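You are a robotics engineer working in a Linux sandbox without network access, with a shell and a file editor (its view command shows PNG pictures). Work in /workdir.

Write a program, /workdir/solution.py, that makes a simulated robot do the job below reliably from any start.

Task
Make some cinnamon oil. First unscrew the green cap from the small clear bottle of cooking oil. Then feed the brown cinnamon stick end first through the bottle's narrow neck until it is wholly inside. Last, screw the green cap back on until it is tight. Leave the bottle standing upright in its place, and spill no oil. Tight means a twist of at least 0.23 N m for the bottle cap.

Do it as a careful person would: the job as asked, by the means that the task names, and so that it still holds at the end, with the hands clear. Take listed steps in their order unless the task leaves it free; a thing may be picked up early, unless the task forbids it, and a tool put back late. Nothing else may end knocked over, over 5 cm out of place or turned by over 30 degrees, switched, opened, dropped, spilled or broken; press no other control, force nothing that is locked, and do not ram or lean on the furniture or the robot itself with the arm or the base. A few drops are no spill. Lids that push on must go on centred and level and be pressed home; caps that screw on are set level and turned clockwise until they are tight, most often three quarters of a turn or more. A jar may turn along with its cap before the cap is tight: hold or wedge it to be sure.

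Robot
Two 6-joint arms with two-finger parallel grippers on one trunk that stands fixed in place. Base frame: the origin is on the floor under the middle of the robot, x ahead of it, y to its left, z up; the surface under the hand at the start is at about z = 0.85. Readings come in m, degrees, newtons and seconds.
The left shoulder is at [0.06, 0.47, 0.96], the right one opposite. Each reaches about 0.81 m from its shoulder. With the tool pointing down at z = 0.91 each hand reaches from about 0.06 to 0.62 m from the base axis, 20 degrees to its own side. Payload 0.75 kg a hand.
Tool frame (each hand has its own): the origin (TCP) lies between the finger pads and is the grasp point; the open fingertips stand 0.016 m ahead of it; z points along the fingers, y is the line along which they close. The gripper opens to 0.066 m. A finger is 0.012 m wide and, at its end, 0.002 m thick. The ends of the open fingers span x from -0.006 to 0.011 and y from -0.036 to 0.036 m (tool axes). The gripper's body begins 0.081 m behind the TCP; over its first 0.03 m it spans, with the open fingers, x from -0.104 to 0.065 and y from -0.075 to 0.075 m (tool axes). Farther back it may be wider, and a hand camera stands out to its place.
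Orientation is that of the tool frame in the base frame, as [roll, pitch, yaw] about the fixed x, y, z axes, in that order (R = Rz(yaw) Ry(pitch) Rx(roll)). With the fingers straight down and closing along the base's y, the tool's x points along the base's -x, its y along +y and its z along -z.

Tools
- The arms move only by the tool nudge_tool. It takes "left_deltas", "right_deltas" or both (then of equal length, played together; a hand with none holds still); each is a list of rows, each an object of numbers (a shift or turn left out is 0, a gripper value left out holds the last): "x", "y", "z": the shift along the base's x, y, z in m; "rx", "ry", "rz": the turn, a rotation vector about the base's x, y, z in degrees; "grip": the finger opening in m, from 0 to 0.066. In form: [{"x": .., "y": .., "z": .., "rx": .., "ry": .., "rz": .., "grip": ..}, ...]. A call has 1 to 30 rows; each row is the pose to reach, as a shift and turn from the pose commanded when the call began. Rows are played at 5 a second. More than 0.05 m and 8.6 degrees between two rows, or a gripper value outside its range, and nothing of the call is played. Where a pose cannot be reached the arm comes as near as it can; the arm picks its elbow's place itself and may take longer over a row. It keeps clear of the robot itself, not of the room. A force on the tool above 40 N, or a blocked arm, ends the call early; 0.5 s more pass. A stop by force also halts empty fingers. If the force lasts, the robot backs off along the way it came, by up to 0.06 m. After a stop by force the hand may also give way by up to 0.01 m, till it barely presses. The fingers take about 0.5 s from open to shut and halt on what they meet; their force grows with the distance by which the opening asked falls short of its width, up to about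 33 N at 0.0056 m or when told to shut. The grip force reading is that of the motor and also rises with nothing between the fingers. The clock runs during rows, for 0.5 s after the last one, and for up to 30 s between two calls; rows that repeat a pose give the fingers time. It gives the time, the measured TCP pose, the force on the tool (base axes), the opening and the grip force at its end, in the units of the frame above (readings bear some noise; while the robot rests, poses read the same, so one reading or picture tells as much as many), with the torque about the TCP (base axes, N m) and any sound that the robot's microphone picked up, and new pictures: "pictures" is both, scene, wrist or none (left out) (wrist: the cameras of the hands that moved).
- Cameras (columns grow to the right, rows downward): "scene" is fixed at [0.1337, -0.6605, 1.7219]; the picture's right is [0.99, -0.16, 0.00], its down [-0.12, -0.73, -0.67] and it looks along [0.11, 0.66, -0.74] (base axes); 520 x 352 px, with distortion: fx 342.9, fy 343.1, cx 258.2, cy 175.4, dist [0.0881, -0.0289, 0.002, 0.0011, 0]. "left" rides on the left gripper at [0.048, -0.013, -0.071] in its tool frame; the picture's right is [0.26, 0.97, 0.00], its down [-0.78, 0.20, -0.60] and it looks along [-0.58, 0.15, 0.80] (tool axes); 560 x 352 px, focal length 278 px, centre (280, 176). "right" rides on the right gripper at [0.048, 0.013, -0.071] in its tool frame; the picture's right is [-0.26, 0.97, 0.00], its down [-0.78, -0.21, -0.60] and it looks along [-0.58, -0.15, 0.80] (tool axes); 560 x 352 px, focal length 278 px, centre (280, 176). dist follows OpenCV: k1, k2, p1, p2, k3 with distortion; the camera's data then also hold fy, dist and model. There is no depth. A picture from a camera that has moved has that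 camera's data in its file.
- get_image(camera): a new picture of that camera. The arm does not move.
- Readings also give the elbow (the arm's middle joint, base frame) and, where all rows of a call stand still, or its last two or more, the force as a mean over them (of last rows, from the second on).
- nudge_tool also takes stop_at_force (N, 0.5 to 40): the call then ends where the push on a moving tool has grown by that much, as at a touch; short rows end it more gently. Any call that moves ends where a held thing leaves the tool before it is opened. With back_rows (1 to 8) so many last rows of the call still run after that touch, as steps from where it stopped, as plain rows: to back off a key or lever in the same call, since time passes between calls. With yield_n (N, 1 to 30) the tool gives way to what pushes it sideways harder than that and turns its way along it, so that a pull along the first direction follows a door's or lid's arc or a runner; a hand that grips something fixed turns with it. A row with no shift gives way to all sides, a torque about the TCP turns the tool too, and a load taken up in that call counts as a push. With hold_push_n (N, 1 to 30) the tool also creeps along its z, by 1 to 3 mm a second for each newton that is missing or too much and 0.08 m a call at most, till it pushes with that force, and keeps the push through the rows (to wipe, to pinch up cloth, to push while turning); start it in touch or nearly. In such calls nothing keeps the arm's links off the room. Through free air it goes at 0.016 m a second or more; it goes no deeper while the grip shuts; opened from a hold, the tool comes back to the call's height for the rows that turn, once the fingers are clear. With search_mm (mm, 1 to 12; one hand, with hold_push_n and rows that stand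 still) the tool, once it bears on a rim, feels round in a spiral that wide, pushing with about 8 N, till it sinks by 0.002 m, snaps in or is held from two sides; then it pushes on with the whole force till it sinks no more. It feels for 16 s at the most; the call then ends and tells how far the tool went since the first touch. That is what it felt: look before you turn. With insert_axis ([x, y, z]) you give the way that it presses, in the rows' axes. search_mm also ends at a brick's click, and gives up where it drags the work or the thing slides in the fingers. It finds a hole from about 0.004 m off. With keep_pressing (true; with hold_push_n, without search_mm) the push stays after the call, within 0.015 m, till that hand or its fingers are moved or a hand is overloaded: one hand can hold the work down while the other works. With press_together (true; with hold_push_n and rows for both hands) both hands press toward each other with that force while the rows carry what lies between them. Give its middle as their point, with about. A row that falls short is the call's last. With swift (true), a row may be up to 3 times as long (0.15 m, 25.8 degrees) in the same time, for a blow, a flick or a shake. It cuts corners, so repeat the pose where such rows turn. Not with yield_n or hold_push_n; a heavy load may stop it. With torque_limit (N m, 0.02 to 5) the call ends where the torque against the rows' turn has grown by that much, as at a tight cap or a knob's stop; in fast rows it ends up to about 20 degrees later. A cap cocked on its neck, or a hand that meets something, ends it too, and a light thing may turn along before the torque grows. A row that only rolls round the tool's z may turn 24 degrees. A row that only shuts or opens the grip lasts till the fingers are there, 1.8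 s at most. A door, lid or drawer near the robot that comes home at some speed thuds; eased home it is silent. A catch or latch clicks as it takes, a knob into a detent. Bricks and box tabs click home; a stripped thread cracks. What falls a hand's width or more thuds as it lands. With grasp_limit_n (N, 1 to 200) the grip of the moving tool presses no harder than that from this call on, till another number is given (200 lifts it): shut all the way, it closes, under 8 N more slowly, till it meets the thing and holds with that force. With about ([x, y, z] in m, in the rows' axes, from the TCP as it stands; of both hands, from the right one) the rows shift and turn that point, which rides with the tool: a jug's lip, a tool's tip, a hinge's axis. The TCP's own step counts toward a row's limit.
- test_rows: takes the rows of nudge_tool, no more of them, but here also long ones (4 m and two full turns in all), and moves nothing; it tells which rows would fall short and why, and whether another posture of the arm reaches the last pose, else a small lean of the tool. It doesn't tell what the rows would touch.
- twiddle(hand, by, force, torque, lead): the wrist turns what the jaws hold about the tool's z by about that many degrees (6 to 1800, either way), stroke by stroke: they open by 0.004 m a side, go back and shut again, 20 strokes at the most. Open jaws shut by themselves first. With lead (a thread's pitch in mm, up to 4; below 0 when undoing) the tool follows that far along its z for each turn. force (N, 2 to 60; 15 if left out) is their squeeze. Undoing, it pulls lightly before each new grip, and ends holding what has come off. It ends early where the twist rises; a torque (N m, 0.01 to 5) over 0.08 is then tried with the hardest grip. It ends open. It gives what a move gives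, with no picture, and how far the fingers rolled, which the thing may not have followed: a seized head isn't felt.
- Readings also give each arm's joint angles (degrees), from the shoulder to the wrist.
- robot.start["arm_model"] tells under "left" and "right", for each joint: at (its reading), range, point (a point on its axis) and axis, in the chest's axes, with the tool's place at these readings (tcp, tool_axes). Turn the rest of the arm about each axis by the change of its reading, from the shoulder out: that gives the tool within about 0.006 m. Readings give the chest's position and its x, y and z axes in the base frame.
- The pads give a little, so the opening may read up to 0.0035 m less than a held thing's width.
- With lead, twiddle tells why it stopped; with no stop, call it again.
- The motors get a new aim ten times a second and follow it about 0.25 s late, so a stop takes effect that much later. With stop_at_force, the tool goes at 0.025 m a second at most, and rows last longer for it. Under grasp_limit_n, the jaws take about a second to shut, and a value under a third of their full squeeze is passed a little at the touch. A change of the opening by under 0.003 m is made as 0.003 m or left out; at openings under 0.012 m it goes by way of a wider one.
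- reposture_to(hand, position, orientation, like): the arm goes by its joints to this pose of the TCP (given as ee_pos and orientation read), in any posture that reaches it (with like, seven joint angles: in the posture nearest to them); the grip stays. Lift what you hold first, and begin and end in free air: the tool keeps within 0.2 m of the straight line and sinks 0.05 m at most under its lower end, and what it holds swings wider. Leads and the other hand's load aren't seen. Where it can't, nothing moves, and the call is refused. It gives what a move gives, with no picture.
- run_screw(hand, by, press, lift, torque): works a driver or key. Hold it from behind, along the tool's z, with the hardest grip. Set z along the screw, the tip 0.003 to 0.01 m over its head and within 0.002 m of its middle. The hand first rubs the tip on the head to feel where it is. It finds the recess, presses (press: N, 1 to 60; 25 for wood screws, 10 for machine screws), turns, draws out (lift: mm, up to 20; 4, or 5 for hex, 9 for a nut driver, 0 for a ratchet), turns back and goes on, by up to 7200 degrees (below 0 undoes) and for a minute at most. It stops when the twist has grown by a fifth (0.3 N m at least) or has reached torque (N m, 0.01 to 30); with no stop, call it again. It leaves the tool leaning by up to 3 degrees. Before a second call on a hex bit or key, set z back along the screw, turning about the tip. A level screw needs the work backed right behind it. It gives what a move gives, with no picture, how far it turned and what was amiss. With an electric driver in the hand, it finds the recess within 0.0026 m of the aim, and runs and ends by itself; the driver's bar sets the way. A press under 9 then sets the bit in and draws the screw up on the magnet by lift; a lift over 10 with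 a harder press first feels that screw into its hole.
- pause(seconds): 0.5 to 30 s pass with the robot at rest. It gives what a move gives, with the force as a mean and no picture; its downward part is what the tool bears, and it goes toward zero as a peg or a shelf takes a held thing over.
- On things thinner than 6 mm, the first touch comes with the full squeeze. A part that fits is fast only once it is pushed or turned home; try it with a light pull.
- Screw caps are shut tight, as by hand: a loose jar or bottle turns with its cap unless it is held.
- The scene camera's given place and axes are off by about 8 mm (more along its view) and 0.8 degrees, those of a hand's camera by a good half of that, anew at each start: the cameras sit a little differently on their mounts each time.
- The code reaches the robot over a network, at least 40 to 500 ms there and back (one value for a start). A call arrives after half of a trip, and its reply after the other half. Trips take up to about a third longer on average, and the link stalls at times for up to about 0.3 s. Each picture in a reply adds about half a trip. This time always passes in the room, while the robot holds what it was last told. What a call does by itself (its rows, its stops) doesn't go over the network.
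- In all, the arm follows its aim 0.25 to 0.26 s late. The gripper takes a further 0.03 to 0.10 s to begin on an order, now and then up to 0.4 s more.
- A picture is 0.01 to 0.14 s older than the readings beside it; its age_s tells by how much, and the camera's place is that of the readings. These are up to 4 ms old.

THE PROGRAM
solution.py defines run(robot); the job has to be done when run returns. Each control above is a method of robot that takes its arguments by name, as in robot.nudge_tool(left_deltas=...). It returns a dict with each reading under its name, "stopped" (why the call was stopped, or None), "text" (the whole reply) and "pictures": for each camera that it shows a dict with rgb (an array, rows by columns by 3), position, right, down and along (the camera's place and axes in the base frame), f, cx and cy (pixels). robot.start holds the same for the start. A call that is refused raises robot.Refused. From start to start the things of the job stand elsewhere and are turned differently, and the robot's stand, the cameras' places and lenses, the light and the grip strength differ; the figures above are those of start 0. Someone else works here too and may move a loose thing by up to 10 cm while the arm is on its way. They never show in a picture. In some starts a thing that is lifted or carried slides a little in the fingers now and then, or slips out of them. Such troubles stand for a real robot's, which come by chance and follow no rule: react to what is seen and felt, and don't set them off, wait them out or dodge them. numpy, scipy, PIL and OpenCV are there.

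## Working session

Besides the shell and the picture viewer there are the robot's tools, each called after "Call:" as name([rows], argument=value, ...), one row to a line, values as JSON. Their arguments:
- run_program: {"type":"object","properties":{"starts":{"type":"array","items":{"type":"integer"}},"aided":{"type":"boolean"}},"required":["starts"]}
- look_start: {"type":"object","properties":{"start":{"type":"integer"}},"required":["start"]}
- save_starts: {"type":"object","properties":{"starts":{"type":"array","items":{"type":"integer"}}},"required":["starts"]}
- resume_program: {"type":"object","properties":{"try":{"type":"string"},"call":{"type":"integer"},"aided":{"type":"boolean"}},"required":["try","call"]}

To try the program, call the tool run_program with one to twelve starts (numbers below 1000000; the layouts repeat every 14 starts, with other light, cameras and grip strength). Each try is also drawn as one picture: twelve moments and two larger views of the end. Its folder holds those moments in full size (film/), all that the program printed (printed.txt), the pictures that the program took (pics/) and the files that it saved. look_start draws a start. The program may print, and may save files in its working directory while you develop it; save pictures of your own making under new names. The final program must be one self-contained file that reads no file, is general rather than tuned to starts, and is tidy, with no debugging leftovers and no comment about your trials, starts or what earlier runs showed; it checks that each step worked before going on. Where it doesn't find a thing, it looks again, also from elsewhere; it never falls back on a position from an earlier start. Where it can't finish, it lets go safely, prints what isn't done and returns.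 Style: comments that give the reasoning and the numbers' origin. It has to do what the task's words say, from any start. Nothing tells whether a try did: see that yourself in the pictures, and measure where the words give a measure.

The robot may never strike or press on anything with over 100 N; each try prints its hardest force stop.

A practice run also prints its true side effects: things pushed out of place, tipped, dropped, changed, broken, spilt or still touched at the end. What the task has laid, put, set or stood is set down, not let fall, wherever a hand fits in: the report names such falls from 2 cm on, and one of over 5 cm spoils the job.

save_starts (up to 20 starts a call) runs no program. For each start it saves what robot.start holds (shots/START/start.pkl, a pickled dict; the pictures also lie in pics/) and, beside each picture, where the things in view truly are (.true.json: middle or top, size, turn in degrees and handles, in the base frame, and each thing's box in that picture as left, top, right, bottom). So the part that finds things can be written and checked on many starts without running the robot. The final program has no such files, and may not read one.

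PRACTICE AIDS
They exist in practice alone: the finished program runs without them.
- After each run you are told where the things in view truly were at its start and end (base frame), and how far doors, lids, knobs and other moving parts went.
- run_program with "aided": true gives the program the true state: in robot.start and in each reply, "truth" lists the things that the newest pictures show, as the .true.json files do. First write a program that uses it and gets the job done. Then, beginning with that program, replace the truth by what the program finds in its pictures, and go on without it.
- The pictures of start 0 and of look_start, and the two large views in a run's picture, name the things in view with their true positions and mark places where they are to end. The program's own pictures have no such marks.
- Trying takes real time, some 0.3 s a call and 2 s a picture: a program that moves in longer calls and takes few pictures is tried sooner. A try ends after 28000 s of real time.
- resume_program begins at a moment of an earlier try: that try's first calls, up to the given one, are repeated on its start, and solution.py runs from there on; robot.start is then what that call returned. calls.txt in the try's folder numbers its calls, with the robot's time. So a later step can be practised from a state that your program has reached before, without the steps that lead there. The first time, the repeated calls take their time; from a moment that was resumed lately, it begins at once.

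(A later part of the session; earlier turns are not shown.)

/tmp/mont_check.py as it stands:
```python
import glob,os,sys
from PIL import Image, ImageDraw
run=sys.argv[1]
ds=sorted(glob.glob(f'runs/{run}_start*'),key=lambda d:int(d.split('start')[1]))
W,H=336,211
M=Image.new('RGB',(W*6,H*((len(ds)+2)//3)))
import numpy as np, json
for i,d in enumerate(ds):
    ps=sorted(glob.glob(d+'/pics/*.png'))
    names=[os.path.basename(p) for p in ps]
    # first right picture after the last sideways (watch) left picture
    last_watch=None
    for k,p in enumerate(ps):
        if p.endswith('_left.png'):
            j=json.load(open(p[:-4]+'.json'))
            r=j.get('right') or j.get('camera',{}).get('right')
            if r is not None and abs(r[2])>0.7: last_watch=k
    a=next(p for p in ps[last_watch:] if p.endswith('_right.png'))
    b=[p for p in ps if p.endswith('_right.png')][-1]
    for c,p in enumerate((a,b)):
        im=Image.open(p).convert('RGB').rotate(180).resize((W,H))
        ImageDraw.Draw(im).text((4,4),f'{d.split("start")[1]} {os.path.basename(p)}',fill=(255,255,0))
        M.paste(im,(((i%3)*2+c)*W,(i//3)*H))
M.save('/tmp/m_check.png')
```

```bash
cd /workdir; sed -n 900,1260p solution.py
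```

```text
        self.hung = None            # where it was last to hang upright
        self.stick = None           # once picked up: its free end and its direction in the right hand's frame
        self.cap_depth = CAP_DEPTH  # how far beyond the left TCP the held cap's middle is; None if it is held askew
        self.first_scene = View(self.link.balanced(robot.start, "scene"))

    # ---- getting about

    def beside_bottle(self, points):
        """The points' least distance from the bottle."""
        if self.bottle is None:
            return 1.0
        beside = np.linalg.norm(points[:, :2] - self.bottle[:2], axis=1) - BOTTLE_R
        return np.hypot(np.maximum(beside, 0), np.maximum(points[:, 2] - CAP_Z - CAP_H / 2, 0)).min()

    def clearance(self, arm, q, other=None):
        """The hand's least distance from the counter, the bottle and the other hand's points."""
        points = arm.hull(q)
        apart = 1.0 if other is None else cdist(points, other).min() - 0.02
        return min(points[:, 2].min() - COUNTER, self.beside_bottle(points), apart)

    def go(self, arm, q):
        """Goes to the joint readings q, by way of raised postures if the hand would else pass too near something."""
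        partner = self.right if arm is self.left else self.left
        other, here = partner.hull(partner.joints()), arm.joints()
        routes = [[q]]
        for rise in (0.05, 0.10, 0.16):
            vias = []
            for end in (here, q):
                p, R = arm.pose(end)
                vias.append(arm.solve_near(p + rise * (UP - 0.6 * flat(arm.heading(p))), R, end))
            routes += [route + [q] for route in (vias[:1], vias[1:], vias) if all(via is not None for via in route)]
        enough = min(0.03, self.clearance(arm, here, other), self.clearance(arm, q, other)) - 0.003

        def room(route):
            return min(enough, *(self.clearance(arm, a + share * (b - a), other)
                                 for a, b in zip([here] + route, route) for share in np.linspace(0, 1, 16)))
        route = next((route for route in routes if room(route) >= enough), None) or max(routes, key=room)
        if room(route) < min(enough, 0.008) or self.beside_bottle(arm.hull(q)) < 0.005:
            raise Trouble(f"there is no free way for the {arm.hand} hand")
        for stop in route:
            arm.travel(stop)

    def reach(self, arm, p, R):
        q = arm.solve(p, R)
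        if q is None:
            raise Trouble(f"the {arm.hand} hand cannot reach {np.round(p, 3)}")
        self.go(arm, q)

    def face(self, arm, target, aside, pitch, roll, x, z):
        """Brings the target before the hand's camera, with a flatter hand where it is far off."""
        for flatter in range(0, 50, 8):
            R = tool(arm.heading(target) + aside, max(pitch - flatter, 0), roll)
            q = arm.solve(target - R @ [x, 0, z], R)
            if q is not None and self.beside_bottle(arm.hull(q)) > 0.015:
                self.go(arm, q)
                return True
        return False

    def withdraw(self, arm, by=0.075):
        """Opens the hand and, if it is at the bottle or the counter, backs it off along its fingers."""
        if arm.opening() < OPEN - 0.005:
            arm.grip(OPEN)
        arm.load = np.zeros((0, 3))
        p, R = arm.pose()
        if p[2] < COUNTER + 0.045 or self.beside_bottle(p[None]) < 0.028:
            arm.move(p - by * R[:, 2], R, 0.008, step=0.012)

    def lay_down(self, arm, spot, pitch=85):
        """Puts what the hand holds on the counter. The hand is turned a little aside, since
        slanting straight at the spot it would have its wrist stretched out, where it cannot steer."""
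        R = tool(arm.heading(spot) - 30, pitch)
        p = at_height(spot, grazing(R) + 0.001)
        self.reach(arm, p + 0.05 * UP, R)
        arm.move(p + 0.012 * UP, R, step=0.008)
        arm.glide(p, R, step=0.004)
        self.withdraw(arm, 0.05)

    def empty_right_hand(self):
        """Frees the right hand of the bottle or the stick, from wherever a move has ended."""
        arm = self.right
        p, R = arm.pose()
        if arm.grips(STICK_GRIP):
            # It may hang in the neck: draw it out upward first.
            if p[2] > MOUTH_Z and self.beside_bottle(at_height(p, COUNTER)[None]) < 0.02:
                arm.move(at_height(p, MOUTH_Z + STICK_L + 0.01), R, 0.006, step=0.006)
            self.lay_down(arm, HANDY)
        self.withdraw(arm)

    def sweep(self, arm):
        """The hand camera's views from all over its half of the counter."""
        for heading, distance in ((45, 0.33), (75, 0.33), (70, 0.55), (45, 0.55), (20, 0.5), (10, 0.3)):
            spot = at_height(arm.shoulder, COUNTER + 0.08) + distance * flat(-heading * np.sign(arm.shoulder[1]))
            if self.face(arm, spot, 0, 72, 0, -0.04, 0.24):
                yield arm.look()

    def search(self, arm, finder):
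        """What `finder` finds in the scene camera's pictures, then in the hand's. The arm may have been
        hiding the thing from the scene camera, so that looks again after each move."""
        yield from finder(self.link.scene())
        yield from finder(self.first_scene)
        for view in self.sweep(arm):
            yield from finder(view)
            yield from finder(self.link.scene())

    # ---- calibration

    def check_cameras(self):
        for arm in (self.left, self.right):
            pictures = []
            for opening in (0.045, OPEN):
                pictures.append((arm.picture(grip=opening)[0], arm.opening()))
            origin, axes, agree = fit_mount(pictures, *arm.mount)
            if agree > 0.5:
                arm.mount = origin, axes

    def cap_near(self, view, near, within):
        """The clearest cap in the picture that is at a shut bottle's height and up to `within` from `near`; or None."""
        return next((cap for cap in caps_in(view)
                     if abs(cap[2] - CAP_Z) < 0.04 and np.linalg.norm((cap - near)[:2]) < within), None)

    def survey(self, arm, cap, views, known=None):
        """Looks at the cap from several sides, which calibrates the arm and places the cap; None if
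        it isn't there. Views that don't agree mean that the bottle was moved in between: begin anew."""
        for _ in range(3):
            sightings, worst = [], 0
            for number, place in enumerate(views):
                if not self.face(arm, cap, *place):
                    continue
                picture, q = arm.picture()
                view = arm.view(picture, q)
                seen = self.cap_near(view, cap, 0.15)
                if seen is None:
                    if number == 0 or len(sightings) < number - 1:
                        return None
                    continue
                before = arm.zero, arm.shift, arm.mount_shift
                sightings.append((q, view.local(seen)))
                cap, worst = arm.calibrate(sightings, known)
                if worst > 5:
                    (arm.zero, arm.shift, arm.mount_shift), cap = before, at_height(seen, CAP_Z)
                self.bottle = cap
                if worst > 5:
                    break
            if worst <= 5 and len(sightings) >= 3:
                return cap
        return None

    # ---- the bottle

    def find_bottle(self):
        if self.shut:
            for self.bottle in self.search(self.right, lambda view: cap_spots(view, CAP_Z)):
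                if self.survey(self.right, self.bottle, RIGHT_VIEWS) is not None:
                    return
        else:       # the ring is too thin for the scene camera
            for view in self.sweep(self.right):
                ring = find_ring(view, view.on_level(view.centre, RING_Z), 0.12)
                if ring is not None:
                    self.bottle = at_height(ring, CAP_Z)
                    return
        raise Trouble("the oil bottle was not found")

    def face_bottle(self):
        """Lines the open right hand up before the standing bottle, and gives that last view of it. The
        fingers clear it by only 6 mm a side, so this goes on till a look no longer changes the aim."""
        arm, seen = self.right, self.bottle
        self.empty_right_hand()
        for _ in range(8):
            if seen is None:
                self.find_bottle()
            R = tool(arm.heading(self.bottle), 5)
            before = at_height(self.bottle, GRIP_Z) - 0.065 * R[:, 2]
            if np.any(np.array(arm.off(before, R)) > [0.025, 5]):
                self.reach(arm, before, R)
            arm.move(before, R, 0.0015, tries=3)
            view = arm.look()
            seen = self.cap_near(view, self.bottle, 0.15) if self.shut else find_ring(view, self.bottle, 0.03)
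            if seen is not None:
                moved, self.bottle = np.linalg.norm((seen - self.bottle)[:2]), at_height(seen, CAP_Z)
                if moved < 0.004:
                    return view
        raise Trouble("the oil bottle is not where it was seen")

    def hold_bottle(self):
        """Grips the bottle from the side, once the right hand faces it."""
        arm = self.right
        R = tool(arm.heading(self.bottle), 5)
        arm.move(at_height(self.bottle, GRIP_Z) + 0.002 * R[:, 2], R, 0.0015, tries=3, step=0.008)
        arm.grip(0.0, 200)
        if not arm.grips(BOTTLE_GRIP):
            raise Trouble("the fingers did not close on the bottle")
        if self.place is None:
            self.place = self.bottle

    def set_bottle_down(self, held):
        """Goes down in small steps till the hand stays behind because the bottle, whose middle
        is at `held` in the tool frame, stands. Gives how far above the counter that is."""
        arm = self.right
        p, R = arm.pose()
        for height in np.arange(p[2] - 0.004, GRIP_Z - (R @ held)[2] - 0.009, -0.004):
            arm.glide(at_height(p, height), R, step=0.004)
            if arm.pose()[0][2] > height + 0.007:
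                break
        middle = arm.pose()[0] + R @ held
        self.bottle = at_height(middle, CAP_Z)
        return middle[2] - GRIP_Z

    def carry_bottle(self, goal):
        """Carries the held bottle towards the goal, 15 mm over the counter: too low to fall over from. Once it has
        slid in the fingers it would drag and tip, so it is looked at every 40 mm and set down if it has."""
        arm, start = self.right, at_height(self.bottle, GRIP_Z)
        view = arm.look()
        wall, (p, R0) = wall_pixels(view, start), arm.pose()
        held = R0.T @ (start - p)
        for end in (goal, start):
            try:
                count = int(np.linalg.norm((end - self.bottle)[:2]) / 0.04) + 2
                for stage in np.linspace(at_height(self.bottle, GRIP_Z), at_height(end, GRIP_Z), count):
                    R = turn(UP * (arm.heading(stage) - arm.heading(start))) @ R0
                    arm.move(stage - R @ held + 0.015 * UP, R, 0.004, step=0.01)
                    before, view = view, arm.look()
                    if likeness(before, view, wall) < 0.4:
                        break
            finally:
                height = self.set_bottle_down(held)
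            # On the bare counter it stands within 2 mm of its height. Higher, though it has not slid,
            # it has met something and would topple when let go: then it goes back.
            if height < 0.004 or likeness(before, arm.look(), wall) < 0.4:
                break
        if end is start:
            raise Trouble("something lies where the bottle is to stand")

    def bring_bottle(self, goal):
        """Sees to it that the bottle stands at the goal, and leaves the right hand facing it."""
        for _ in range(12):
            view = self.face_bottle()
            if np.linalg.norm((self.bottle - goal)[:2]) < 0.012:
                return view
            self.hold_bottle()
            self.carry_bottle(goal)
        raise Trouble("the bottle could not be carried")

    def fetch_bottle(self):
        self.bring_bottle(WORK)
        if self.survey(self.left, self.bottle, LEFT_VIEWS, self.bottle) is None:
            raise Trouble("the left hand's camera does not see the cap")

    def return_bottle(self):
        self.go(self.left, self.left.home)
        self.bring_bottle(self.place)
        self.go(self.right, self.right.home)

    # ---- the cap

    def over_bottle(self, height, spin):
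        """Brings the left hand straight down over the bottle, with its last joint at `spin`; gives its axes."""
        arm, p = self.left, self.bottle + height * UP
        q = arm.solve(p, tool(arm.heading(p), 90))
        if q is None:
            raise Trouble("the left hand cannot reach the bottle from above")
        q[5] = spin
        self.go(arm, q)
        return arm.pose(q)[1]

    def cap_in_fingers(self, z):
        """The middle of the cap at height z, in the frame of the left hand whose open fingers are round it."""
        view = self.left.look()
        p, R = self.left.pose()
        cap, _, share = fit_cap(view, at_height(p, z), play=1e-4)
        if share < 0.5:
            raise Trouble("the cap is not between the left hand's fingers")
        return R.T @ (cap - p)

    def grip_cap(self, z, spin):
        """Grips the cap at height z on the bottle, if it is there, with the wrist at `spin` and right on the wrist's
        axis: else turning would drag the bottle round. Seen before and after a half turn, that axis lies midway."""
        arm = self.left
        self.withdraw(arm, 0.04)
        R = self.over_bottle(0.04, spin - np.sign(spin) * 180)
        seen = self.cap_near(arm.look(), self.bottle, 0.03)
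        if seen is None:
            return False
        arm.move(at_height(seen, z + CAP_DEPTH), R, 0.0015, tries=3, step=0.008)
        first = self.cap_in_fingers(z)
        arm.play([arm.aim + [0, 0, 0, 0, 0, np.sign(spin) * 180]])
        off = self.cap_in_fingers(z)
        aim, R = at_height((first + off) / 2, CAP_DEPTH), R @ turn([0, 0, 180])
        for _ in range(6):
            if np.all(np.abs(off - aim) < [0.0007, 0.0007, 0.0015]):
                break
            arm.glide(arm.pose()[0] + R @ (off - aim), R, free=True)
            off = self.cap_in_fingers(z)
        arm.grip(0.0, 200)
        if not arm.grips(CAP_GRIP):
            raise Trouble("the fingers did not close on the cap")
        return True

    def unscrew(self):
        arm = self.left
        if not self.right.grips(BOTTLE_GRIP):
            self.face_bottle()
            self.hold_bottle()
        lifted = arm.grips(CAP_GRIP) and arm.pose()[0][2] > CAP_Z + 0.03
        if not lifted and self.grip_cap(CAP_Z, -SPIN):
            arm.twist(30, 4)        # slowly while it is tight
            arm.twist(SPIN - arm.aim[5], 8)
            # A light pull tells whether it is off: else the hand stays down or the bottle comes along.
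            (p, R), bottle_height = arm.pose(), self.right.pose()[0][2]
            arm.glide(p + 0.014 * UP, R, step=0.003)
            risen, dragged = arm.pose()[0][2] - p[2], self.right.pose()[0][2] - bottle_height
            if risen - dragged < 0.006:
                arm.glide(p, R, step=0.003)
                raise Trouble("the cap has not come off")
            arm.move(p + 0.06 * UP, R, 0.005, step=0.008)
        if find_ring(arm.look(), self.bottle, 0.015) is None:
            raise Trouble("the open neck is not seen")
        self.shut, self.cap_depth = False, CAP_DEPTH

    def held_cap(self, view, least=0.7):
        """The middle of the held cap's open side and the cap's axis, in the left hand's frame.
        At least the share `least` of its outline has to show."""
        p, R = self.left.pose()
        for deeper in (0, 0.005, 0.01):     # it may have slid towards the fingertips
            cap, axis, share = fit_cap(view, p + R @ [0, 0, self.cap_depth + deeper], -R[:, 2])
            if share > least:
                self.cap_depth = (cap - p) @ R[:, 2]
                return (cap - CAP_H / 2 * axis - p) @ R, axis @ R
        raise Trouble("the cap is not seen in the left hand")

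    def set_cap_on(self):
        """Sets the cap level on the neck and lets it go. It has about 1 mm of play there, so the hand's camera
        steers it by the ring till it hovers close over the mouth. The bottle is left free to centre itself."""
        arm = self.left
        upright = self.over_bottle(0.065, SPIN)
        hover = 0.012
        for _ in range(24):
            view = arm.look()
            p, R = arm.pose()
            rim, axis = self.held_cap(view)
            ring = find_ring(view, self.bottle, 0.012, play=1e-4, least=0.3)    # the cap hides half of it
            if ring is None:
                arm.move(self.bottle + 0.065 * UP, upright, 0.005)
                raise Trouble("the open neck is not seen under the cap")
            self.bottle, mouth = at_height(ring, CAP_Z), at_height(ring, MOUTH_Z)
            # Glints on the cap can feign a tilt of up to 7 degrees; only a greater one is real.
            level = swing(upright @ axis, UP) @ upright if angle(axis, -UP) > 8 else upright
            gap = p + R @ rim - mouth
            if np.linalg.norm(gap[:2]) < 0.0007 and gap[2] < 0.0055:
                # Try it 5 mm deep. On the rim it would stay behind, or tilt in the fingers.
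                arm.glide(mouth - 0.005 * UP - level @ rim, level, step=0.003)
                rim, axis = self.held_cap(arm.look(), 0.6)      # here its rim runs into the green ring
                p, R = arm.pose()
                if (p + R @ rim)[2] < MOUTH_Z - 0.0025 and angle(R @ axis, UP) < 9:
                    arm.glide(mouth - 0.011 * UP - level @ rim, level, step=0.003)
                    arm.grip(0.04)      # a little at first: the free bottle may follow a finger as it opens
                    self.withdraw(arm, 0.04)
                    self.shut = self.cap_near(arm.look(), self.bottle, 0.1) is not None
                    if not self.shut:
                        raise Trouble("the cap has not stayed on the neck")
                    return
                arm.glide(at_height(p + R @ rim, MOUTH_Z + 0.008) - R @ rim, R, step=0.004)
```

```bash
cd /workdir; sed -n 1260,1589p solution.py
```

```text
                arm.glide(at_height(p + R @ rim, MOUTH_Z + 0.008) - R @ rim, R, step=0.004)
            else:
                arm.glide(mouth + hover * UP - level @ rim, level, step=0.008, free=True)
                hover = 0.004
        raise Trouble("the cap does not go over the neck")

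    def find_cap(self):
        """The fallen cap's middle and axis, seen closely by the left hand's camera."""
        def spots(view):
            return cap_spots(view, COUNTER + CAP_H / 2)
        for guess in chain(spots(self.left.look()), self.search(self.left, spots)):
            if self.face(self.left, guess, 0, 55, 0, -0.015, 0.09):
                found = fallen_cap(self.left.look())
                if found is not None:
                    return found
        raise Trouble("the cap has fallen and was not found")

    def regain_cap(self):
        """Picks the fallen cap up, with the bottle out of the way. Over the counter the hand can swing by a quarter
        turn: that tips a cap from open side up onto its side, and from its side over onto its rim."""
        arm, ahead = self.left, self.left.heading(TIPPING)
        self.cap_depth = None
        if arm.grips(CAP_GRIP):
            self.lay_down(arm, SPARE)
        self.withdraw(arm, 0.04)
        self.go(arm, arm.home)
        self.bring_bottle(ASIDE)
        self.go(self.right, self.right.home)
        for _ in range(10):
            cap, axis = self.find_cap()
            pinch = np.array([0.002, 0, 0.0095])    # an upright hand's fingertips stop 1.5 mm short of the counter
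            if not axis[2]:
                axis *= np.sign(axis @ flat(ahead - 90))    # the first tipping leaves its closed side this way
                # Taken with the hand leaning back, it lies nearly flat when let go, and does not roll away.
                R, leave = tool(heading_of(axis), 120), tool(ahead + 90, 40)
                if arm.solve(cap - 0.05 * R[:, 2], R) is None:
                    R = tool(heading_of(axis), 90)
            elif axis[2] < 0 and np.linalg.norm(cap - TIPPING) < 0.04:
                R, leave, pinch = tool(ahead + 90, 40), tool(ahead - 90, 50, 180), PINCH
            else:
                R, leave = tool(arm.heading(cap), 90), tool(ahead, 90)
            p = cap - R @ pinch
            self.reach(arm, p - 0.04 * R[:, 2], R)
            arm.move(p - 0.02 * R[:, 2], R, 0.0015, step=0.008)
            for _ in range(2):
                arm.glide(p, R, step=0.005)
            arm.grip(0.0, 200)
            if arm.grips(CAP_GRIP):
                arm.move(p + 0.04 * UP, R, 0.005, step=0.008)
                if axis[2] > 0:
                    self.cap_depth = pinch[2]
                    self.go(arm, arm.home)
                    return
                slant = np.radians(angle(leave @ R.T @ axis, UP))
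                p = TIPPING + (CAP_R * np.sin(slant) + CAP_H / 2 * abs(np.cos(slant)) + 0.001) * UP - leave @ pinch
                self.reach(arm, p + 0.04 * UP, leave)
                arm.move(p + 0.01 * UP, leave, 0.002, step=0.008)
                arm.glide(p, leave, step=0.004)
            self.withdraw(arm, 0.05)
        raise Trouble("the fallen cap could not be picked up")

    def tighten(self):
        """One clockwise stroke of the wrist. Gives how far it turned and the greatest twist beyond the wrist's
        own friction. The twist builds up over the last 30 degrees of the thread, to about 0.4 N m at its end."""
        arm = self.left
        arm.lean(-0.003 * UP)
        start, readings, since = arm.joints()[5], [], 0
        while arm.aim[5] > -SPIN and since < 28:
            step = 4 if since else 14
            arm.twist(-step, 5)
            readings.append(arm.read("ft_torque")[2])
            twist = readings[-1] - min(np.median(readings), 0.15)
            if twist > 0.45:
                break
            since = since + 4 if twist > 0.12 else 0
        return start - arm.joints()[5], max(readings[-3:]) - min(np.median(readings), 0.15)

    def screw_on(self):
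        if not self.shut and (self.cap_depth is None or not self.left.grips(CAP_GRIP)):
            # It has slipped from the fingers, perhaps onto the neck.
            self.shut = self.cap_near(self.face_bottle(), self.bottle, 0.02) is not None
            if not self.shut:
                self.regain_cap()
        if not self.shut:
            self.bring_bottle(WORK)
            self.set_cap_on()
        self.face_bottle()
        self.hold_bottle()
        turned = 0
        for _ in range(2):
            if not self.grip_cap(CAP_Z + 0.75 * PITCH, SPIN):
                raise Trouble("the cap is not on the neck")
            stroke, twist = self.tighten()
            turned += stroke
            self.withdraw(self.left, 0.04)
            if twist > TIGHT:
                break
        # A cap that binds long before its three quarter turn sits askew; one that never binds has not taken the thread.
        if twist <= TIGHT or turned < 200:
            self.unscrew()
            raise Trouble("the cap has not taken the thread")
        print(f"The cap turned {turned:.0f} degrees and took a twist of {twist:.2f} N m.")

    # ---- the stick

    def find_stick(self):
        """The stick's middle and direction, or None. The right hand's camera has to see it alike from two
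        sides: that sorts out mirror images, and tells whether it lies or stands on end."""
        guesses = chain(self.stick_seen, self.search(self.right, lambda view: sticks_in(view, self.hung)))
        self.stick_seen = []
        for guess, _ in guesses:
            seen = []
            for place in STICK_VIEWS:
                if self.face(self.right, guess, *place):
                    view = self.right.look()
                    self.stick_seen = [stick for stick in (confirmed(stick, view) for stick in seen) if stick]
                    seen = sticks_in(view, self.hung)
                    if self.stick_seen:
                        return self.stick_seen[0]
                    if not seen:
                        break
                    guess = seen[0][0]
        return None

    def stick_grips(self, middle, way):
        """Ways to pinch the stick: their cost, the hand's pose, how far it leans from square to the stick, and
        the direction of the end that stays free; that is None for a grip by the middle, to fetch it nearer."""
        heading = self.right.heading(middle)
        if way[2]:
            for aside in (0, 20, -20, 40, -40):
                R = tool(heading + aside, 25, 180)      # any flatter, the hand's body would meet the counter
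                yield abs(aside), middle + (STICK_L / 2 - STUB) * UP - R @ PINCH, R, 25, -UP
            return
        # Pinched with much lean it would later hang from a steep hand, which hardly reaches the bottle.
        grips = [(4 * abs(lean - 10), lean, 0, STICK_L / 2 - STUB) for lean in (10, 18, 0, 25)]
        # Fingers that close askew swivel the light stick into line.
        grips += [(500 + lean + 2 * abs(skew), lean, skew, 0) for lean in (25, 36, 48) for skew in range(-45, 46, 15)]
        for free in (way, -way):
            for cost, lean, skew, back in grips:
                ahead = heading_of(free) + skew
                R = tool(ahead, 90 - lean)
                p = at_height(middle - back * free - R @ PINCH, grazing(R))
                yield cost + 0.3 * angle(flat(heading), flat(ahead)), p, R, lean, free if back else None

    def stick_grip(self, middle, way):
        """The best of those that the arm can reach, clear of the bottle; or None."""
        arm = self.right
        if self.beside_bottle(stick_line(middle, way)) < 0.015:
            return None
        for _, p, R, lean, free in sorted(self.stick_grips(middle, way), key=lambda grip: grip[0]):
            if np.linalg.norm(p - 0.2 * R[:, 2] - arm.shoulder) < 0.61:     # a quick test: the wrist's reach
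                qs = [arm.solve(at, R) for at in (p, middle - R @ STICK_VIEW)]
                if all(q is not None and q[2] > 30 and self.beside_bottle(arm.hull(q)) > 0.015 for q in qs):
                    return p, R, lean, free
        return None

    def pinch_stick(self):
        """Goes down to the stick and pinches it, unless the last look shows that it has been moved.
        Tells whether it is now held by one end."""
        arm = self.right
        found = self.find_stick()
        grip = found and self.stick_grip(*found)
        if not grip:
            # The bottle may be hiding it, or leave the hand no room beside it.
            near = found[0] if found else WORK
            self.bring_bottle(max((WORK, ASIDE), key=lambda spot: np.linalg.norm(spot - near)))
            raise Trouble("the cinnamon stick was not found within reach")
        (middle, way), (p, R, lean, free) = found, grip
        self.reach(arm, middle - R @ STICK_VIEW, R)
        shift = (confirmed(found, arm.look()) or found)[0] - middle
        p, middle = p + shift, middle + shift
        arm.move(p - 0.02 * R[:, 2], R, 0.002, grip=0.05, step=0.01)
        if not stick_at(arm.look(), middle, way):
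            return False
        for _ in range(2):
            arm.glide(p, R, step=0.005)
        arm.grip(0.0, 15)       # half the full squeeze: rolled bark is brittle
        p, R = arm.pose()
        if not arm.grips(STICK_GRIP):
            return False
        self.stick_seen, arm.load = [], (stick_line(middle, way) - p) @ R
        if free is not None:
            self.stick = R.T @ (middle + STICK_L / 2 * free - p), R.T @ free
        arm.move(p + 0.04 * UP, R, 0.005, step=0.008)
        if free is None:
            self.lay_down(arm, HANDY, 90 - lean)
            self.stick_seen = [(HANDY, way)]
        return free is not None

    def watch(self, aside):
        """Has the left hand's camera look at the bottle's mouth from the side, past the cap in its fingers."""
        if not self.face(self.left, at_height(self.bottle, MOUTH_Z + 0.025), aside, 38, -90, 0, 0.12):
            raise Trouble("the left hand cannot look at the bottle's mouth")

    def stick_pose(self, height):
        """The right hand's pose that hangs the stick upright with its end `height` over the mouth."""
        tip, way = self.stick
        R = tool(self.right.heading(self.bottle) + 30, 10, 180)
        R = swing(R @ way, -UP) @ R
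        return at_height(self.bottle, MOUTH_Z + height) - R @ tip, R

    def sight_stick(self):
        """The held stick as the left camera sees it, in the right hand's frame: the eye, the normal of
        the plane through the stick's middle line, and the ray to its end. The ring places the camera,
        so that all is relative to the mouth."""
        view = self.left.look()
        ring = find_ring(view, self.bottle, 0.015)
        if ring is None:
            raise Trouble("the bottle's mouth is not seen")
        view.origin = view.origin + at_height(self.bottle, RING_Z) - ring
        p, R = self.right.pose()
        tip, way = p + R @ self.stick[0], R @ self.stick[1]
        pixels = hanging_stick(view, tip - 0.05 * way, tip)
        if pixels is None:
            raise Trouble("the stick is not seen over the mouth")
        rays = view.ray(pixels) @ R
        return (view.origin - p) @ R, unit(np.cross(*rays)), rays[1]

    def place_stick(self, sights):
        """Fits the stick's end and direction in the hand to the sights; gives how far that shifts the end."""
        tip, way = self.stick

        def misfit(x):
            end, gaps = tip + x[:3], []
            for eye, normal, ray in sights:
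                # Its middle line is good to half a pixel, its blunt end to three.
                gaps += [(end - eye) @ normal / 0.0003, unit(way + x[3:]) @ normal / 0.01,
                         (end - eye) @ np.cross(normal, ray) / 0.002]
            return np.r_[gaps, x[:3] / 0.01, x[3:] / 0.2]
        x = least_squares(misfit, np.zeros(6), x_scale=0.01).x
        self.stick = tip + x[:3], unit(way + x[3:])
        self.right.load = stick_line(self.stick[0] - STICK_L / 2 * self.stick[1], self.stick[1])
        return np.linalg.norm(x[:3])

    def lower_stick(self):
        """Lowers the stick through the mouth, where it has 4 mm of play all round, as far as the fingers allow.
        Tells whether it went in: on the rim it holds the hand up, and beside the neck the camera shows it."""
        arm = self.right
        arm.move(*self.stick_pose(0.012), 0.0012, step=0.006)
        arm.glide(*self.stick_pose(0.004), step=0.005, free=True)   # takes up the slack of the joints that reverse
        arm.glide(*self.stick_pose(-0.01), step=0.005)
        eye, normal, _ = self.sight_stick()
        p, R = arm.pose()
        beside = abs(((at_height(self.bottle, MOUTH_Z) - p) @ R - eye) @ normal)
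        if beside > 0.007 or arm.off(*self.stick_pose(-0.01))[0] > 0.007:
            return False
        deep = self.stick_pose(0.02 - (self.stick[0] - PINCH) @ self.stick[1])
        arm.glide(*deep, step=0.005)
        return arm.off(*deep)[0] < 0.009

    def feed_stick(self):
        """Hangs the stick over the mouth, looks at it from two sides till it is in line, and lets it in."""
        arm, self.hung = self.right, self.bottle
        p, R = self.stick_pose(0.03)
        # The stick swings wide as the hand turns over, so that ends a hand's width short of the bottle.
        self.reach(arm, p - 0.11 * flat(heading_of(R[:, 2])), R)
        self.watch(-25)
        arm.move(p, R)
        for side in (25, -25) * 4:
            sights = [self.sight_stick()]
            self.watch(side)
            if self.place_stick(sights + [self.sight_stick()]) < 0.003 and self.lower_stick():
                arm.grip(0.04)
                self.withdraw(arm)
                return
            arm.move(*self.stick_pose(0.015), 0.002, step=0.006)
        raise Trouble("the stick does not go into the neck")

    def put_stick_in(self):
        self.go(self.left, self.left.home)
        view = self.face_bottle()
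        # A stick that slipped from the fingers over the mouth may be inside already.
        if self.stick is not None and stick_inside(view, self.bottle):
            return
        for _ in range(8):
            if self.pinch_stick():
                break
            self.withdraw(self.right, 0.03)
        else:
            raise Trouble("the cinnamon stick could not be picked up")
        self.feed_stick()
        if not stick_inside(self.face_bottle(), self.bottle):
            raise Trouble("the cinnamon stick is not seen wholly inside the bottle")

    # ---- giving up

    def empty_left_hand(self):
        if self.left.grips(CAP_GRIP) and not self.shut:
            self.lay_down(self.left, SPARE)
        else:
            self.withdraw(self.left, 0.04)

    def let_go(self):
        """Puts down whatever the hands hold and takes them out of the way."""
        for arm, empty in ((self.left, self.empty_left_hand), (self.right, self.empty_right_hand)):
            with suppress(Trouble):
                empty()
                self.go(arm, arm.home)


def attempt(step, name):
    """Each step begins by looking at how things stand, so after a setback it can simply be run again."""
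    for _ in range(5):
        try:
            step()
            return True
        except (Trouble, ValueError) as trouble:    # the latter from a fit that breaks down on a useless picture
            print(f"Setback in {name}: {trouble}.")
    return False


def run(robot):
    job = Job(robot)
    attempt(job.check_cameras, "checking the cameras")
    opened = attempt(job.fetch_bottle, "fetching the bottle") and attempt(job.unscrew, "unscrewing the cap")
    filled = opened and attempt(job.put_stick_in, "putting the cinnamon stick in")
    # With or without the stick, the bottle is to be shut and put back.
    closed = opened and attempt(job.screw_on, "screwing the cap on")
    if not closed:
        job.let_go()
    returned = job.place is None or attempt(job.return_bottle, "putting the bottle back")
    if not returned:
        job.let_go()
    undone = [name for name, done in (("the cap is not unscrewed", opened), ("the stick is not in the bottle", filled),
                                      ("the cap is not screwed back on tight", closed),
                                      ("the bottle is not back in its place", returned)) if not done]
    if undone:
        print(f"Not done: {'; '.join(undone)}.")
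    else:
        print("Done: the stick is in the oil, the cap is tight and the bottle stands in its place.")
```

```bash
cd /workdir; python3 /tmp/mont_check.py 072
```

```text
(no output)
```

View /tmp/m_check.png

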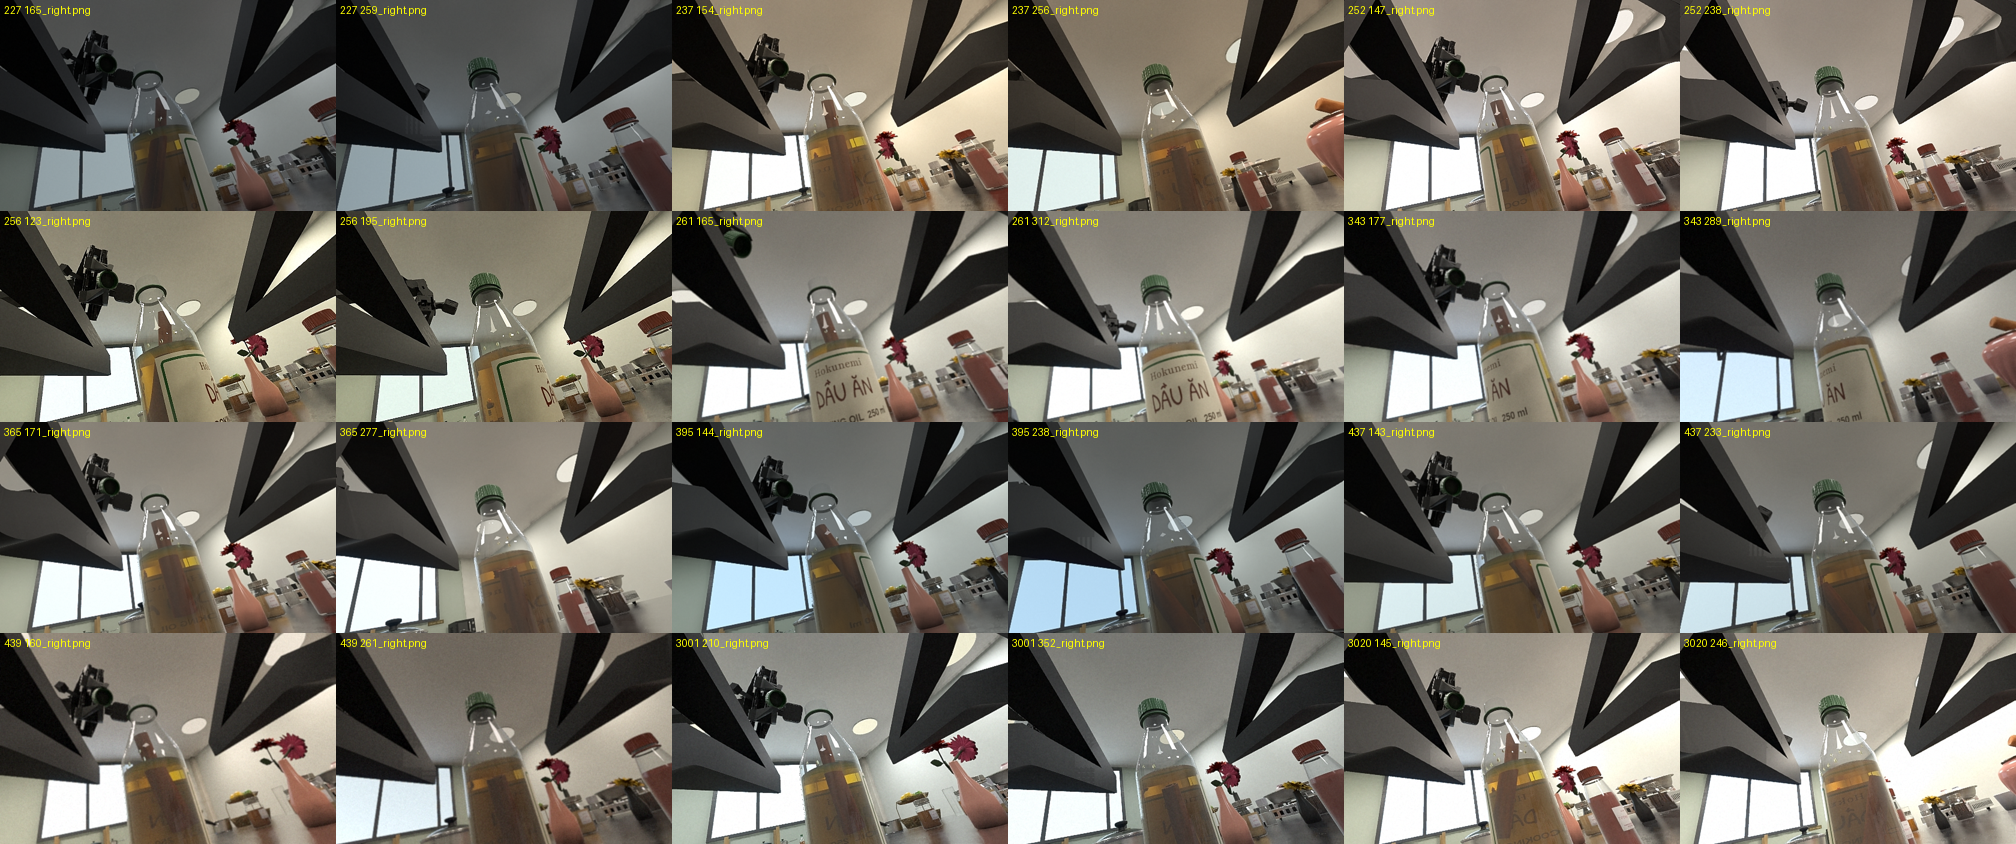

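```bash
cd /workdir; for d in runs/071_start3017 runs/072_start227 runs/072_start3001; do echo == $d; ls $d; grep -n -i -B6 -A2 "left the tool" $d/calls.txt | cut -c1-220; done; head -5 runs/071_start3017/calls.txt | cut -c1-250
```

```text
== runs/071_start3017
calls.txt
film
film.png
pics
printed.txt
solution.py
== runs/072_start227
calls.txt
film
film.png
pics
printed.txt
solution.py
== runs/072_start3001
calls.txt
film
film.png
pics
printed.txt
solution.py
1 1.3 s nudge_tool
2 2.5 s nudge_tool
3 4.1 s nudge_tool
4 5.6 s nudge_tool
5 6.0 s get_image
```

Call:
run_program(starts=[5001,5002,5003,5004,5005,5006,5007,5008,5009,5010,5011,5012])

```text
start 5001: the program ran to its end; ended at 382 s after 221 calls; force stops 0; side effects: none; picture: runs/073_start5001/film.png
truly, at the start (base frame, m): cooking oil bottle middle [0.397, 0.108, 0.939], turned 91.0 degrees; cinnamon stick middle [0.398, -0.294, 0.856], turned 40.0 degrees; saucepan lid middle [0.5, 0.617, 0.965], turned 90.0 degrees; saucepan middle [0.5, 0.7, 0.899], turned 90.0 degrees; bottle cap middle [0.397, 0.108, 1.023], turned 91.0 degrees; teaspoon middle [0.54, -0.64, 0.857], turned 90.0 degrees
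truly, at the end (base frame, m): cooking oil bottle middle [0.399, 0.109, 0.939], turned 90.0 degrees; saucepan middle [0.5, 0.7, 0.899], turned 90.0 degrees; bottle cap middle [0.399, 0.109, 1.023], turned 155.0 degrees; teaspoon middle [0.54, -0.64, 0.857], turned 90.0 degrees
The cap turned 272 degrees and took a twist of 0.86 N m.
Done: the stick is in the oil, the cap is tight and the bottle stands in its place.

start 5002: the program ran to its end; ended at 305 s after 173 calls; force stops 0; side effects: none; picture: runs/073_start5002/film.png
truly, at the start (base frame, m): cooking oil bottle middle [0.336, 0.114, 0.939], turned 50.0 degrees; cinnamon stick middle [0.466, -0.178, 0.856], turned 178.0 degrees; saucepan lid middle [0.55, 0.617, 0.965], turned 90.0 degrees; bottle cap middle [0.336, 0.114, 1.023], turned 50.0 degrees; saucepan middle [0.55, 0.7, 0.899], turned 90.0 degrees; teaspoon middle [0.59, -0.64, 0.857], turned 90.0 degrees
truly, at the end (base frame, m): cooking oil bottle middle [0.326, 0.108, 0.939], turned 56.0 degrees; saucepan lid middle [0.55, 0.617, 0.965], turned 90.0 degrees; bottle cap middle [0.326, 0.108, 1.024], turned 101.0 degrees; saucepan middle [0.55, 0.7, 0.899], turned 90.0 degrees; teaspoon middle [0.59, -0.64, 0.857], turned 90.0 degrees
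The cap turned 274 degrees and took a twist of 0.42 N m.
Done: the stick is in the oil, the cap is tight and the bottle stands in its place.

start 5003: the program ran to its end; ended at 356 s after 214 calls; force stops 0; side effects: none; picture: runs/073_start5003/film.png
truly, at the start (base frame, m): cooking oil bottle middle [0.412, 0.045, 0.939], turned 116.0 degrees; cinnamon stick middle [0.524, -0.243, 0.856], turned 115.0 degrees; saucepan lid middle [0.55, 0.517, 0.965], turned 90.0 degrees; saucepan middle [0.55, 0.6, 0.899], turned 90.0 degrees
truly, at the end (base frame, m): cooking oil bottle middle [0.413, 0.045, 0.939], turned 115.0 degrees; saucepan middle [0.55, 0.6, 0.899], turned 90.0 degrees
The cap turned 274 degrees and took a twist of 0.54 N m.
Done: the stick is in the oil, the cap is tight and the bottle stands in its place.

start 5004: the program ran to its end; ended at 357 s after 211 calls; force stops 0; side effects: none; picture: runs/073_start5004/film.png
truly, at the start (base frame, m): cooking oil bottle middle [0.309, 0.001, 0.939], turned 167.0 degrees; cinnamon stick middle [0.397, -0.06, 0.856], turned 0.0 degrees; saucepan lid middle [0.5, 0.717, 0.965], turned 90.0 degrees; teaspoon middle [0.54, -0.54, 0.857], turned 90.0 degrees; bottle cap middle [0.517, 0.18, 0.961], turned 0.0 degrees; dahlia middle [0.66, 0.388, 0.952], turned -1.0 degrees; bud vase middle [0.633, 0.4, 0.917], turned 0.0 degrees; saucepan middle [0.5, 0.8, 0.899], turned 90.0 degrees; chilli sauce bottle middle [0.517, 0.18, 0.908], turned 0.0 degrees
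truly, at the end (base frame, m): cooking oil bottle middle [0.31, 0.0, 0.939], turned 167.0 degrees; saucepan lid middle [0.5, 0.717, 0.965], turned 90.0 degrees; teaspoon middle [0.54, -0.54, 0.857], turned 90.0 degrees; bottle cap middle [0.517, 0.18, 0.961], turned 0.0 degrees; dahlia middle [0.66, 0.388, 0.952], turned -1.0 degrees; saucepan middle [0.5, 0.8, 0.899], turned 90.0 degrees; bud vase middle [0.633, 0.4, 0.917], turned 0.0 degrees; chilli sauce bottle middle [0.517, 0.18, 0.908], turned 0.0 degrees
The cap turned 270 degrees and took a twist of 0.46 N m.
Done: the stick is in the oil, the cap is tight and the bottle stands in its place.

start 5005: the program ran to its end; ended at 425 s after 214 calls; force stops 0; side effects: none; picture: runs/073_start5005/film.png
truly, at the start (base frame, m): cooking oil bottle middle [0.37, -0.008, 0.939], turned -98.0 degrees; cinnamon stick middle [0.464, -0.282, 0.856], turned -11.0 degrees; bottle cap middle [0.37, -0.008, 1.023], turned -98.0 degrees; saucepan lid middle [0.5, 0.667, 0.965], turned 90.0 degrees; saucepan middle [0.5, 0.75, 0.899], turned 90.0 degrees; dahlia middle [0.66, 0.338, 0.952], turned -1.0 degrees; bud vase middle [0.633, 0.35, 0.917], turned 0.0 degrees
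truly, at the end (base frame, m): cooking oil bottle middle [0.369, -0.006, 0.939], turned -98.0 degrees; bottle cap middle [0.369, -0.006, 1.024], turned -29.0 degrees; saucepan lid middle [0.5, 0.667, 0.965], turned 90.0 degrees; saucepan middle [0.5, 0.75, 0.899], turned 90.0 degrees; dahlia middle [0.66, 0.338, 0.952], turned -1.0 degrees; bud vase middle [0.633, 0.35, 0.917], turned 0.0 degrees
The cap turned 266 degrees and took a twist of 0.51 N m.
Done: the stick is in the oil, the cap is tight and the bottle stands in its place.

start 5006: the program ran to its end; ended at 410 s after 213 calls; force stops 0; side effects: none; picture: runs/073_start5006/film.png
truly, at the start (base frame, m): cooking oil bottle middle [0.423, 0.092, 0.939], turned -46.0 degrees; cinnamon stick middle [0.326, -0.064, 0.856], turned 37.0 degrees; saucepan lid middle [0.5, 0.667, 0.965], turned 90.0 degrees; teaspoon middle [0.54, -0.59, 0.857], turned 90.0 degrees; saucepan middle [0.5, 0.75, 0.899], turned 90.0 degrees; bottle cap middle [0.423, 0.092, 1.023], turned -46.0 degrees; dahlia middle [0.66, 0.338, 0.952], turned -1.0 degrees; bud vase middle [0.633, 0.35, 0.917], turned 0.0 degrees
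truly, at the end (base frame, m): cooking oil bottle middle [0.423, 0.091, 0.939], turned -45.0 degrees; teaspoon middle [0.54, -0.59, 0.857], turned 90.0 degrees; saucepan middle [0.5, 0.75, 0.899], turned 90.0 degrees; bottle cap middle [0.423, 0.091, 1.023], turned 21.0 degrees; bud vase middle [0.633, 0.35, 0.917], turned 0.0 degrees
The cap turned 273 degrees and took a twist of 0.74 N m.
Done: the stick is in the oil, the cap is tight and the bottle stands in its place.

start 5007: the program ran to its end; ended at 476 s after 278 calls; force stops 0; side effects: none; picture: runs/073_start5007/film.png
truly, at the start (base frame, m): cooking oil bottle middle [0.268, -0.03, 0.939], turned -31.0 degrees; cinnamon stick middle [0.455, -0.054, 0.856], turned 5.0 degrees; saucepan lid middle [0.5, 0.667, 0.965], turned 90.0 degrees; teaspoon middle [0.54, -0.59, 0.857], turned 90.0 degrees; saucepan middle [0.5, 0.75, 0.899], turned 90.0 degrees; dahlia middle [0.66, 0.338, 0.952], turned -1.0 degrees; bud vase middle [0.633, 0.35, 0.917], turned 0.0 degrees
truly, at the end (base frame, m): cooking oil bottle middle [0.27, -0.025, 0.939], turned -38.0 degrees; teaspoon middle [0.54, -0.59, 0.857], turned 90.0 degrees; dahlia middle [0.66, 0.338, 0.952], turned -1.0 degrees
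The cap turned 270 degrees and took a twist of 0.45 N m.
Done: the stick is in the oil, the cap is tight and the bottle stands in its place.

start 5008: the program ran to its end; ended at 384 s after 230 calls; force stops 0; side effects: none; picture: runs/073_start5008/film.png
truly, at the start (base frame, m): cooking oil bottle middle [0.324, 0.022, 0.939], turned 177.0 degrees; cinnamon stick middle [0.255, -0.14, 0.856], turned -81.0 degrees; saucepan lid middle [0.5, 0.717, 0.965], turned 90.0 degrees; teaspoon middle [0.54, -0.54, 0.857], turned 90.0 degrees; bottle cap middle [0.517, 0.18, 0.961], turned 0.0 degrees; dahlia middle [0.66, 0.388, 0.952], turned -1.0 degrees; saucepan middle [0.5, 0.8, 0.899], turned 90.0 degrees; bud vase middle [0.633, 0.4, 0.917], turned 0.0 degrees; chilli sauce bottle middle [0.517, 0.18, 0.908], turned 0.0 degrees
truly, at the end (base frame, m): cooking oil bottle middle [0.324, 0.024, 0.939], turned 177.0 degrees; saucepan lid middle [0.5, 0.717, 0.965], turned 90.0 degrees; teaspoon middle [0.54, -0.54, 0.857], turned 90.0 degrees; bottle cap middle [0.517, 0.18, 0.961], turned 0.0 degrees; dahlia middle [0.66, 0.388, 0.952], turned -1.0 degrees; saucepan middle [0.5, 0.8, 0.899], turned 90.0 degrees; bud vase middle [0.633, 0.4, 0.917], turned 0.0 degrees; chilli sauce bottle middle [0.517, 0.18, 0.908], turned 0.0 degrees
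The cap turned 274 degrees and took a twist of 0.50 N m.
Done: the stick is in the oil, the cap is tight and the bottle stands in its place.

start 5009: the program ran to its end; ended at 402 s after 227 calls; force stops 0; side effects: none; picture: runs/073_start5009/film.png
truly, at the start (base frame, m): cooking oil bottle middle [0.462, 0.034, 0.939], turned 21.0 degrees; cinnamon stick middle [0.429, -0.101, 0.856], turned -97.0 degrees; saucepan lid middle [0.5, 0.717, 0.965], turned 90.0 degrees; teaspoon middle [0.54, -0.54, 0.857], turned 90.0 degrees; dahlia middle [0.66, 0.388, 0.952], turned -1.0 degrees; saucepan middle [0.5, 0.8, 0.899], turned 90.0 degrees; bud vase middle [0.633, 0.4, 0.917], turned 0.0 degrees
truly, at the end (base frame, m): cooking oil bottle middle [0.465, 0.035, 0.939], turned 20.0 degrees; teaspoon middle [0.54, -0.54, 0.857], turned 90.0 degrees
The cap turned 273 degrees and took a twist of 0.72 N m.
Done: the stick is in the oil, the cap is tight and the bottle stands in its place.

start 5010: the program ran to its end; ended at 453 s after 225 calls; force stops 0; side effects: none; picture: runs/073_start5010/film.png
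truly, at the start (base frame, m): cooking oil bottle middle [0.524, 0.078, 0.939], turned -79.0 degrees; cinnamon stick middle [0.35, -0.227, 0.856], turned 55.0 degrees; saucepan lid middle [0.5, 0.717, 0.965], turned 90.0 degrees; teaspoon middle [0.54, -0.54, 0.857], turned 90.0 degrees; dahlia middle [0.66, 0.388, 0.952], turned -1.0 degrees; saucepan middle [0.5, 0.8, 0.899], turned 90.0 degrees; bud vase middle [0.633, 0.4, 0.917], turned 0.0 degrees
truly, at the end (base frame, m): cooking oil bottle middle [0.523, 0.081, 0.939], turned -78.0 degrees; saucepan lid middle [0.5, 0.717, 0.965], turned 90.0 degrees; teaspoon middle [0.54, -0.54, 0.857], turned 90.0 degrees; saucepan middle [0.5, 0.8, 0.899], turned 90.0 degrees; bud vase middle [0.633, 0.4, 0.917], turned 0.0 degrees
The cap turned 270 degrees and took a twist of 0.46 N m.
Done: the stick is in the oil, the cap is tight and the bottle stands in its place.

start 5011: the program ran to its end; ended at 427 s after 251 calls; force stops 0; side effects: none; picture: runs/073_start5011/film.png
truly, at the start (base frame, m): cooking oil bottle middle [0.444, 0.06, 0.939], turned 152.0 degrees; cinnamon stick middle [0.418, -0.16, 0.856], turned 31.0 degrees; saucepan lid middle [0.5, 0.717, 0.965], turned 90.0 degrees; teaspoon middle [0.54, -0.54, 0.857], turned 90.0 degrees; dahlia middle [0.66, 0.388, 0.952], turned -1.0 degrees; saucepan middle [0.5, 0.8, 0.899], turned 90.0 degrees; bud vase middle [0.633, 0.4, 0.917], turned 0.0 degrees
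truly, at the end (base frame, m): cooking oil bottle middle [0.446, 0.06, 0.939], turned 150.0 degrees; teaspoon middle [0.54, -0.54, 0.857], turned 90.0 degrees
The cap turned 273 degrees and took a twist of 0.57 N m.
Done: the stick is in the oil, the cap is tight and the bottle stands in its place.

start 5012: the program ran to its end; ended at 444 s after 216 calls; force stops 0; side effects: none; picture: runs/073_start5012/film.png
truly, at the start (base frame, m): cooking oil bottle middle [0.305, 0.061, 0.939], turned -155.0 degrees; cinnamon stick middle [0.459, -0.028, 0.856], turned 14.0 degrees; saucepan lid middle [0.5, 0.717, 0.965], turned 90.0 degrees; teaspoon middle [0.54, -0.54, 0.857], turned 90.0 degrees; dahlia middle [0.66, 0.388, 0.952], turned -1.0 degrees; bottle cap middle [0.305, 0.061, 1.023], turned -155.0 degrees; bud vase middle [0.633, 0.4, 0.917], turned 0.0 degrees; saucepan middle [0.5, 0.8, 0.899], turned 90.0 degrees; bottle cap middle [0.569, 0.18, 0.961], turned 0.0 degrees
truly, at the end (base frame, m): cooking oil bottle middle [0.307, 0.061, 0.939], turned -154.0 degrees; saucepan lid middle [0.5, 0.717, 0.965], turned 90.0 degrees; teaspoon middle [0.54, -0.54, 0.857], turned 90.0 degrees; dahlia middle [0.66, 0.388, 0.952], turned -1.0 degrees; bottle cap middle [0.307, 0.061, 1.024], turned -98.0 degrees; bud vase middle [0.633, 0.4, 0.917], turned 0.0 degrees; saucepan middle [0.5, 0.8, 0.899], turned 90.0 degrees; bottle cap middle [0.569, 0.18, 0.961], turned 0.0 degrees
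The cap turned 266 degrees and took a twist of 0.48 N m.
Done: the stick is in the oil, the cap is tight and the bottle stands in its place.
```

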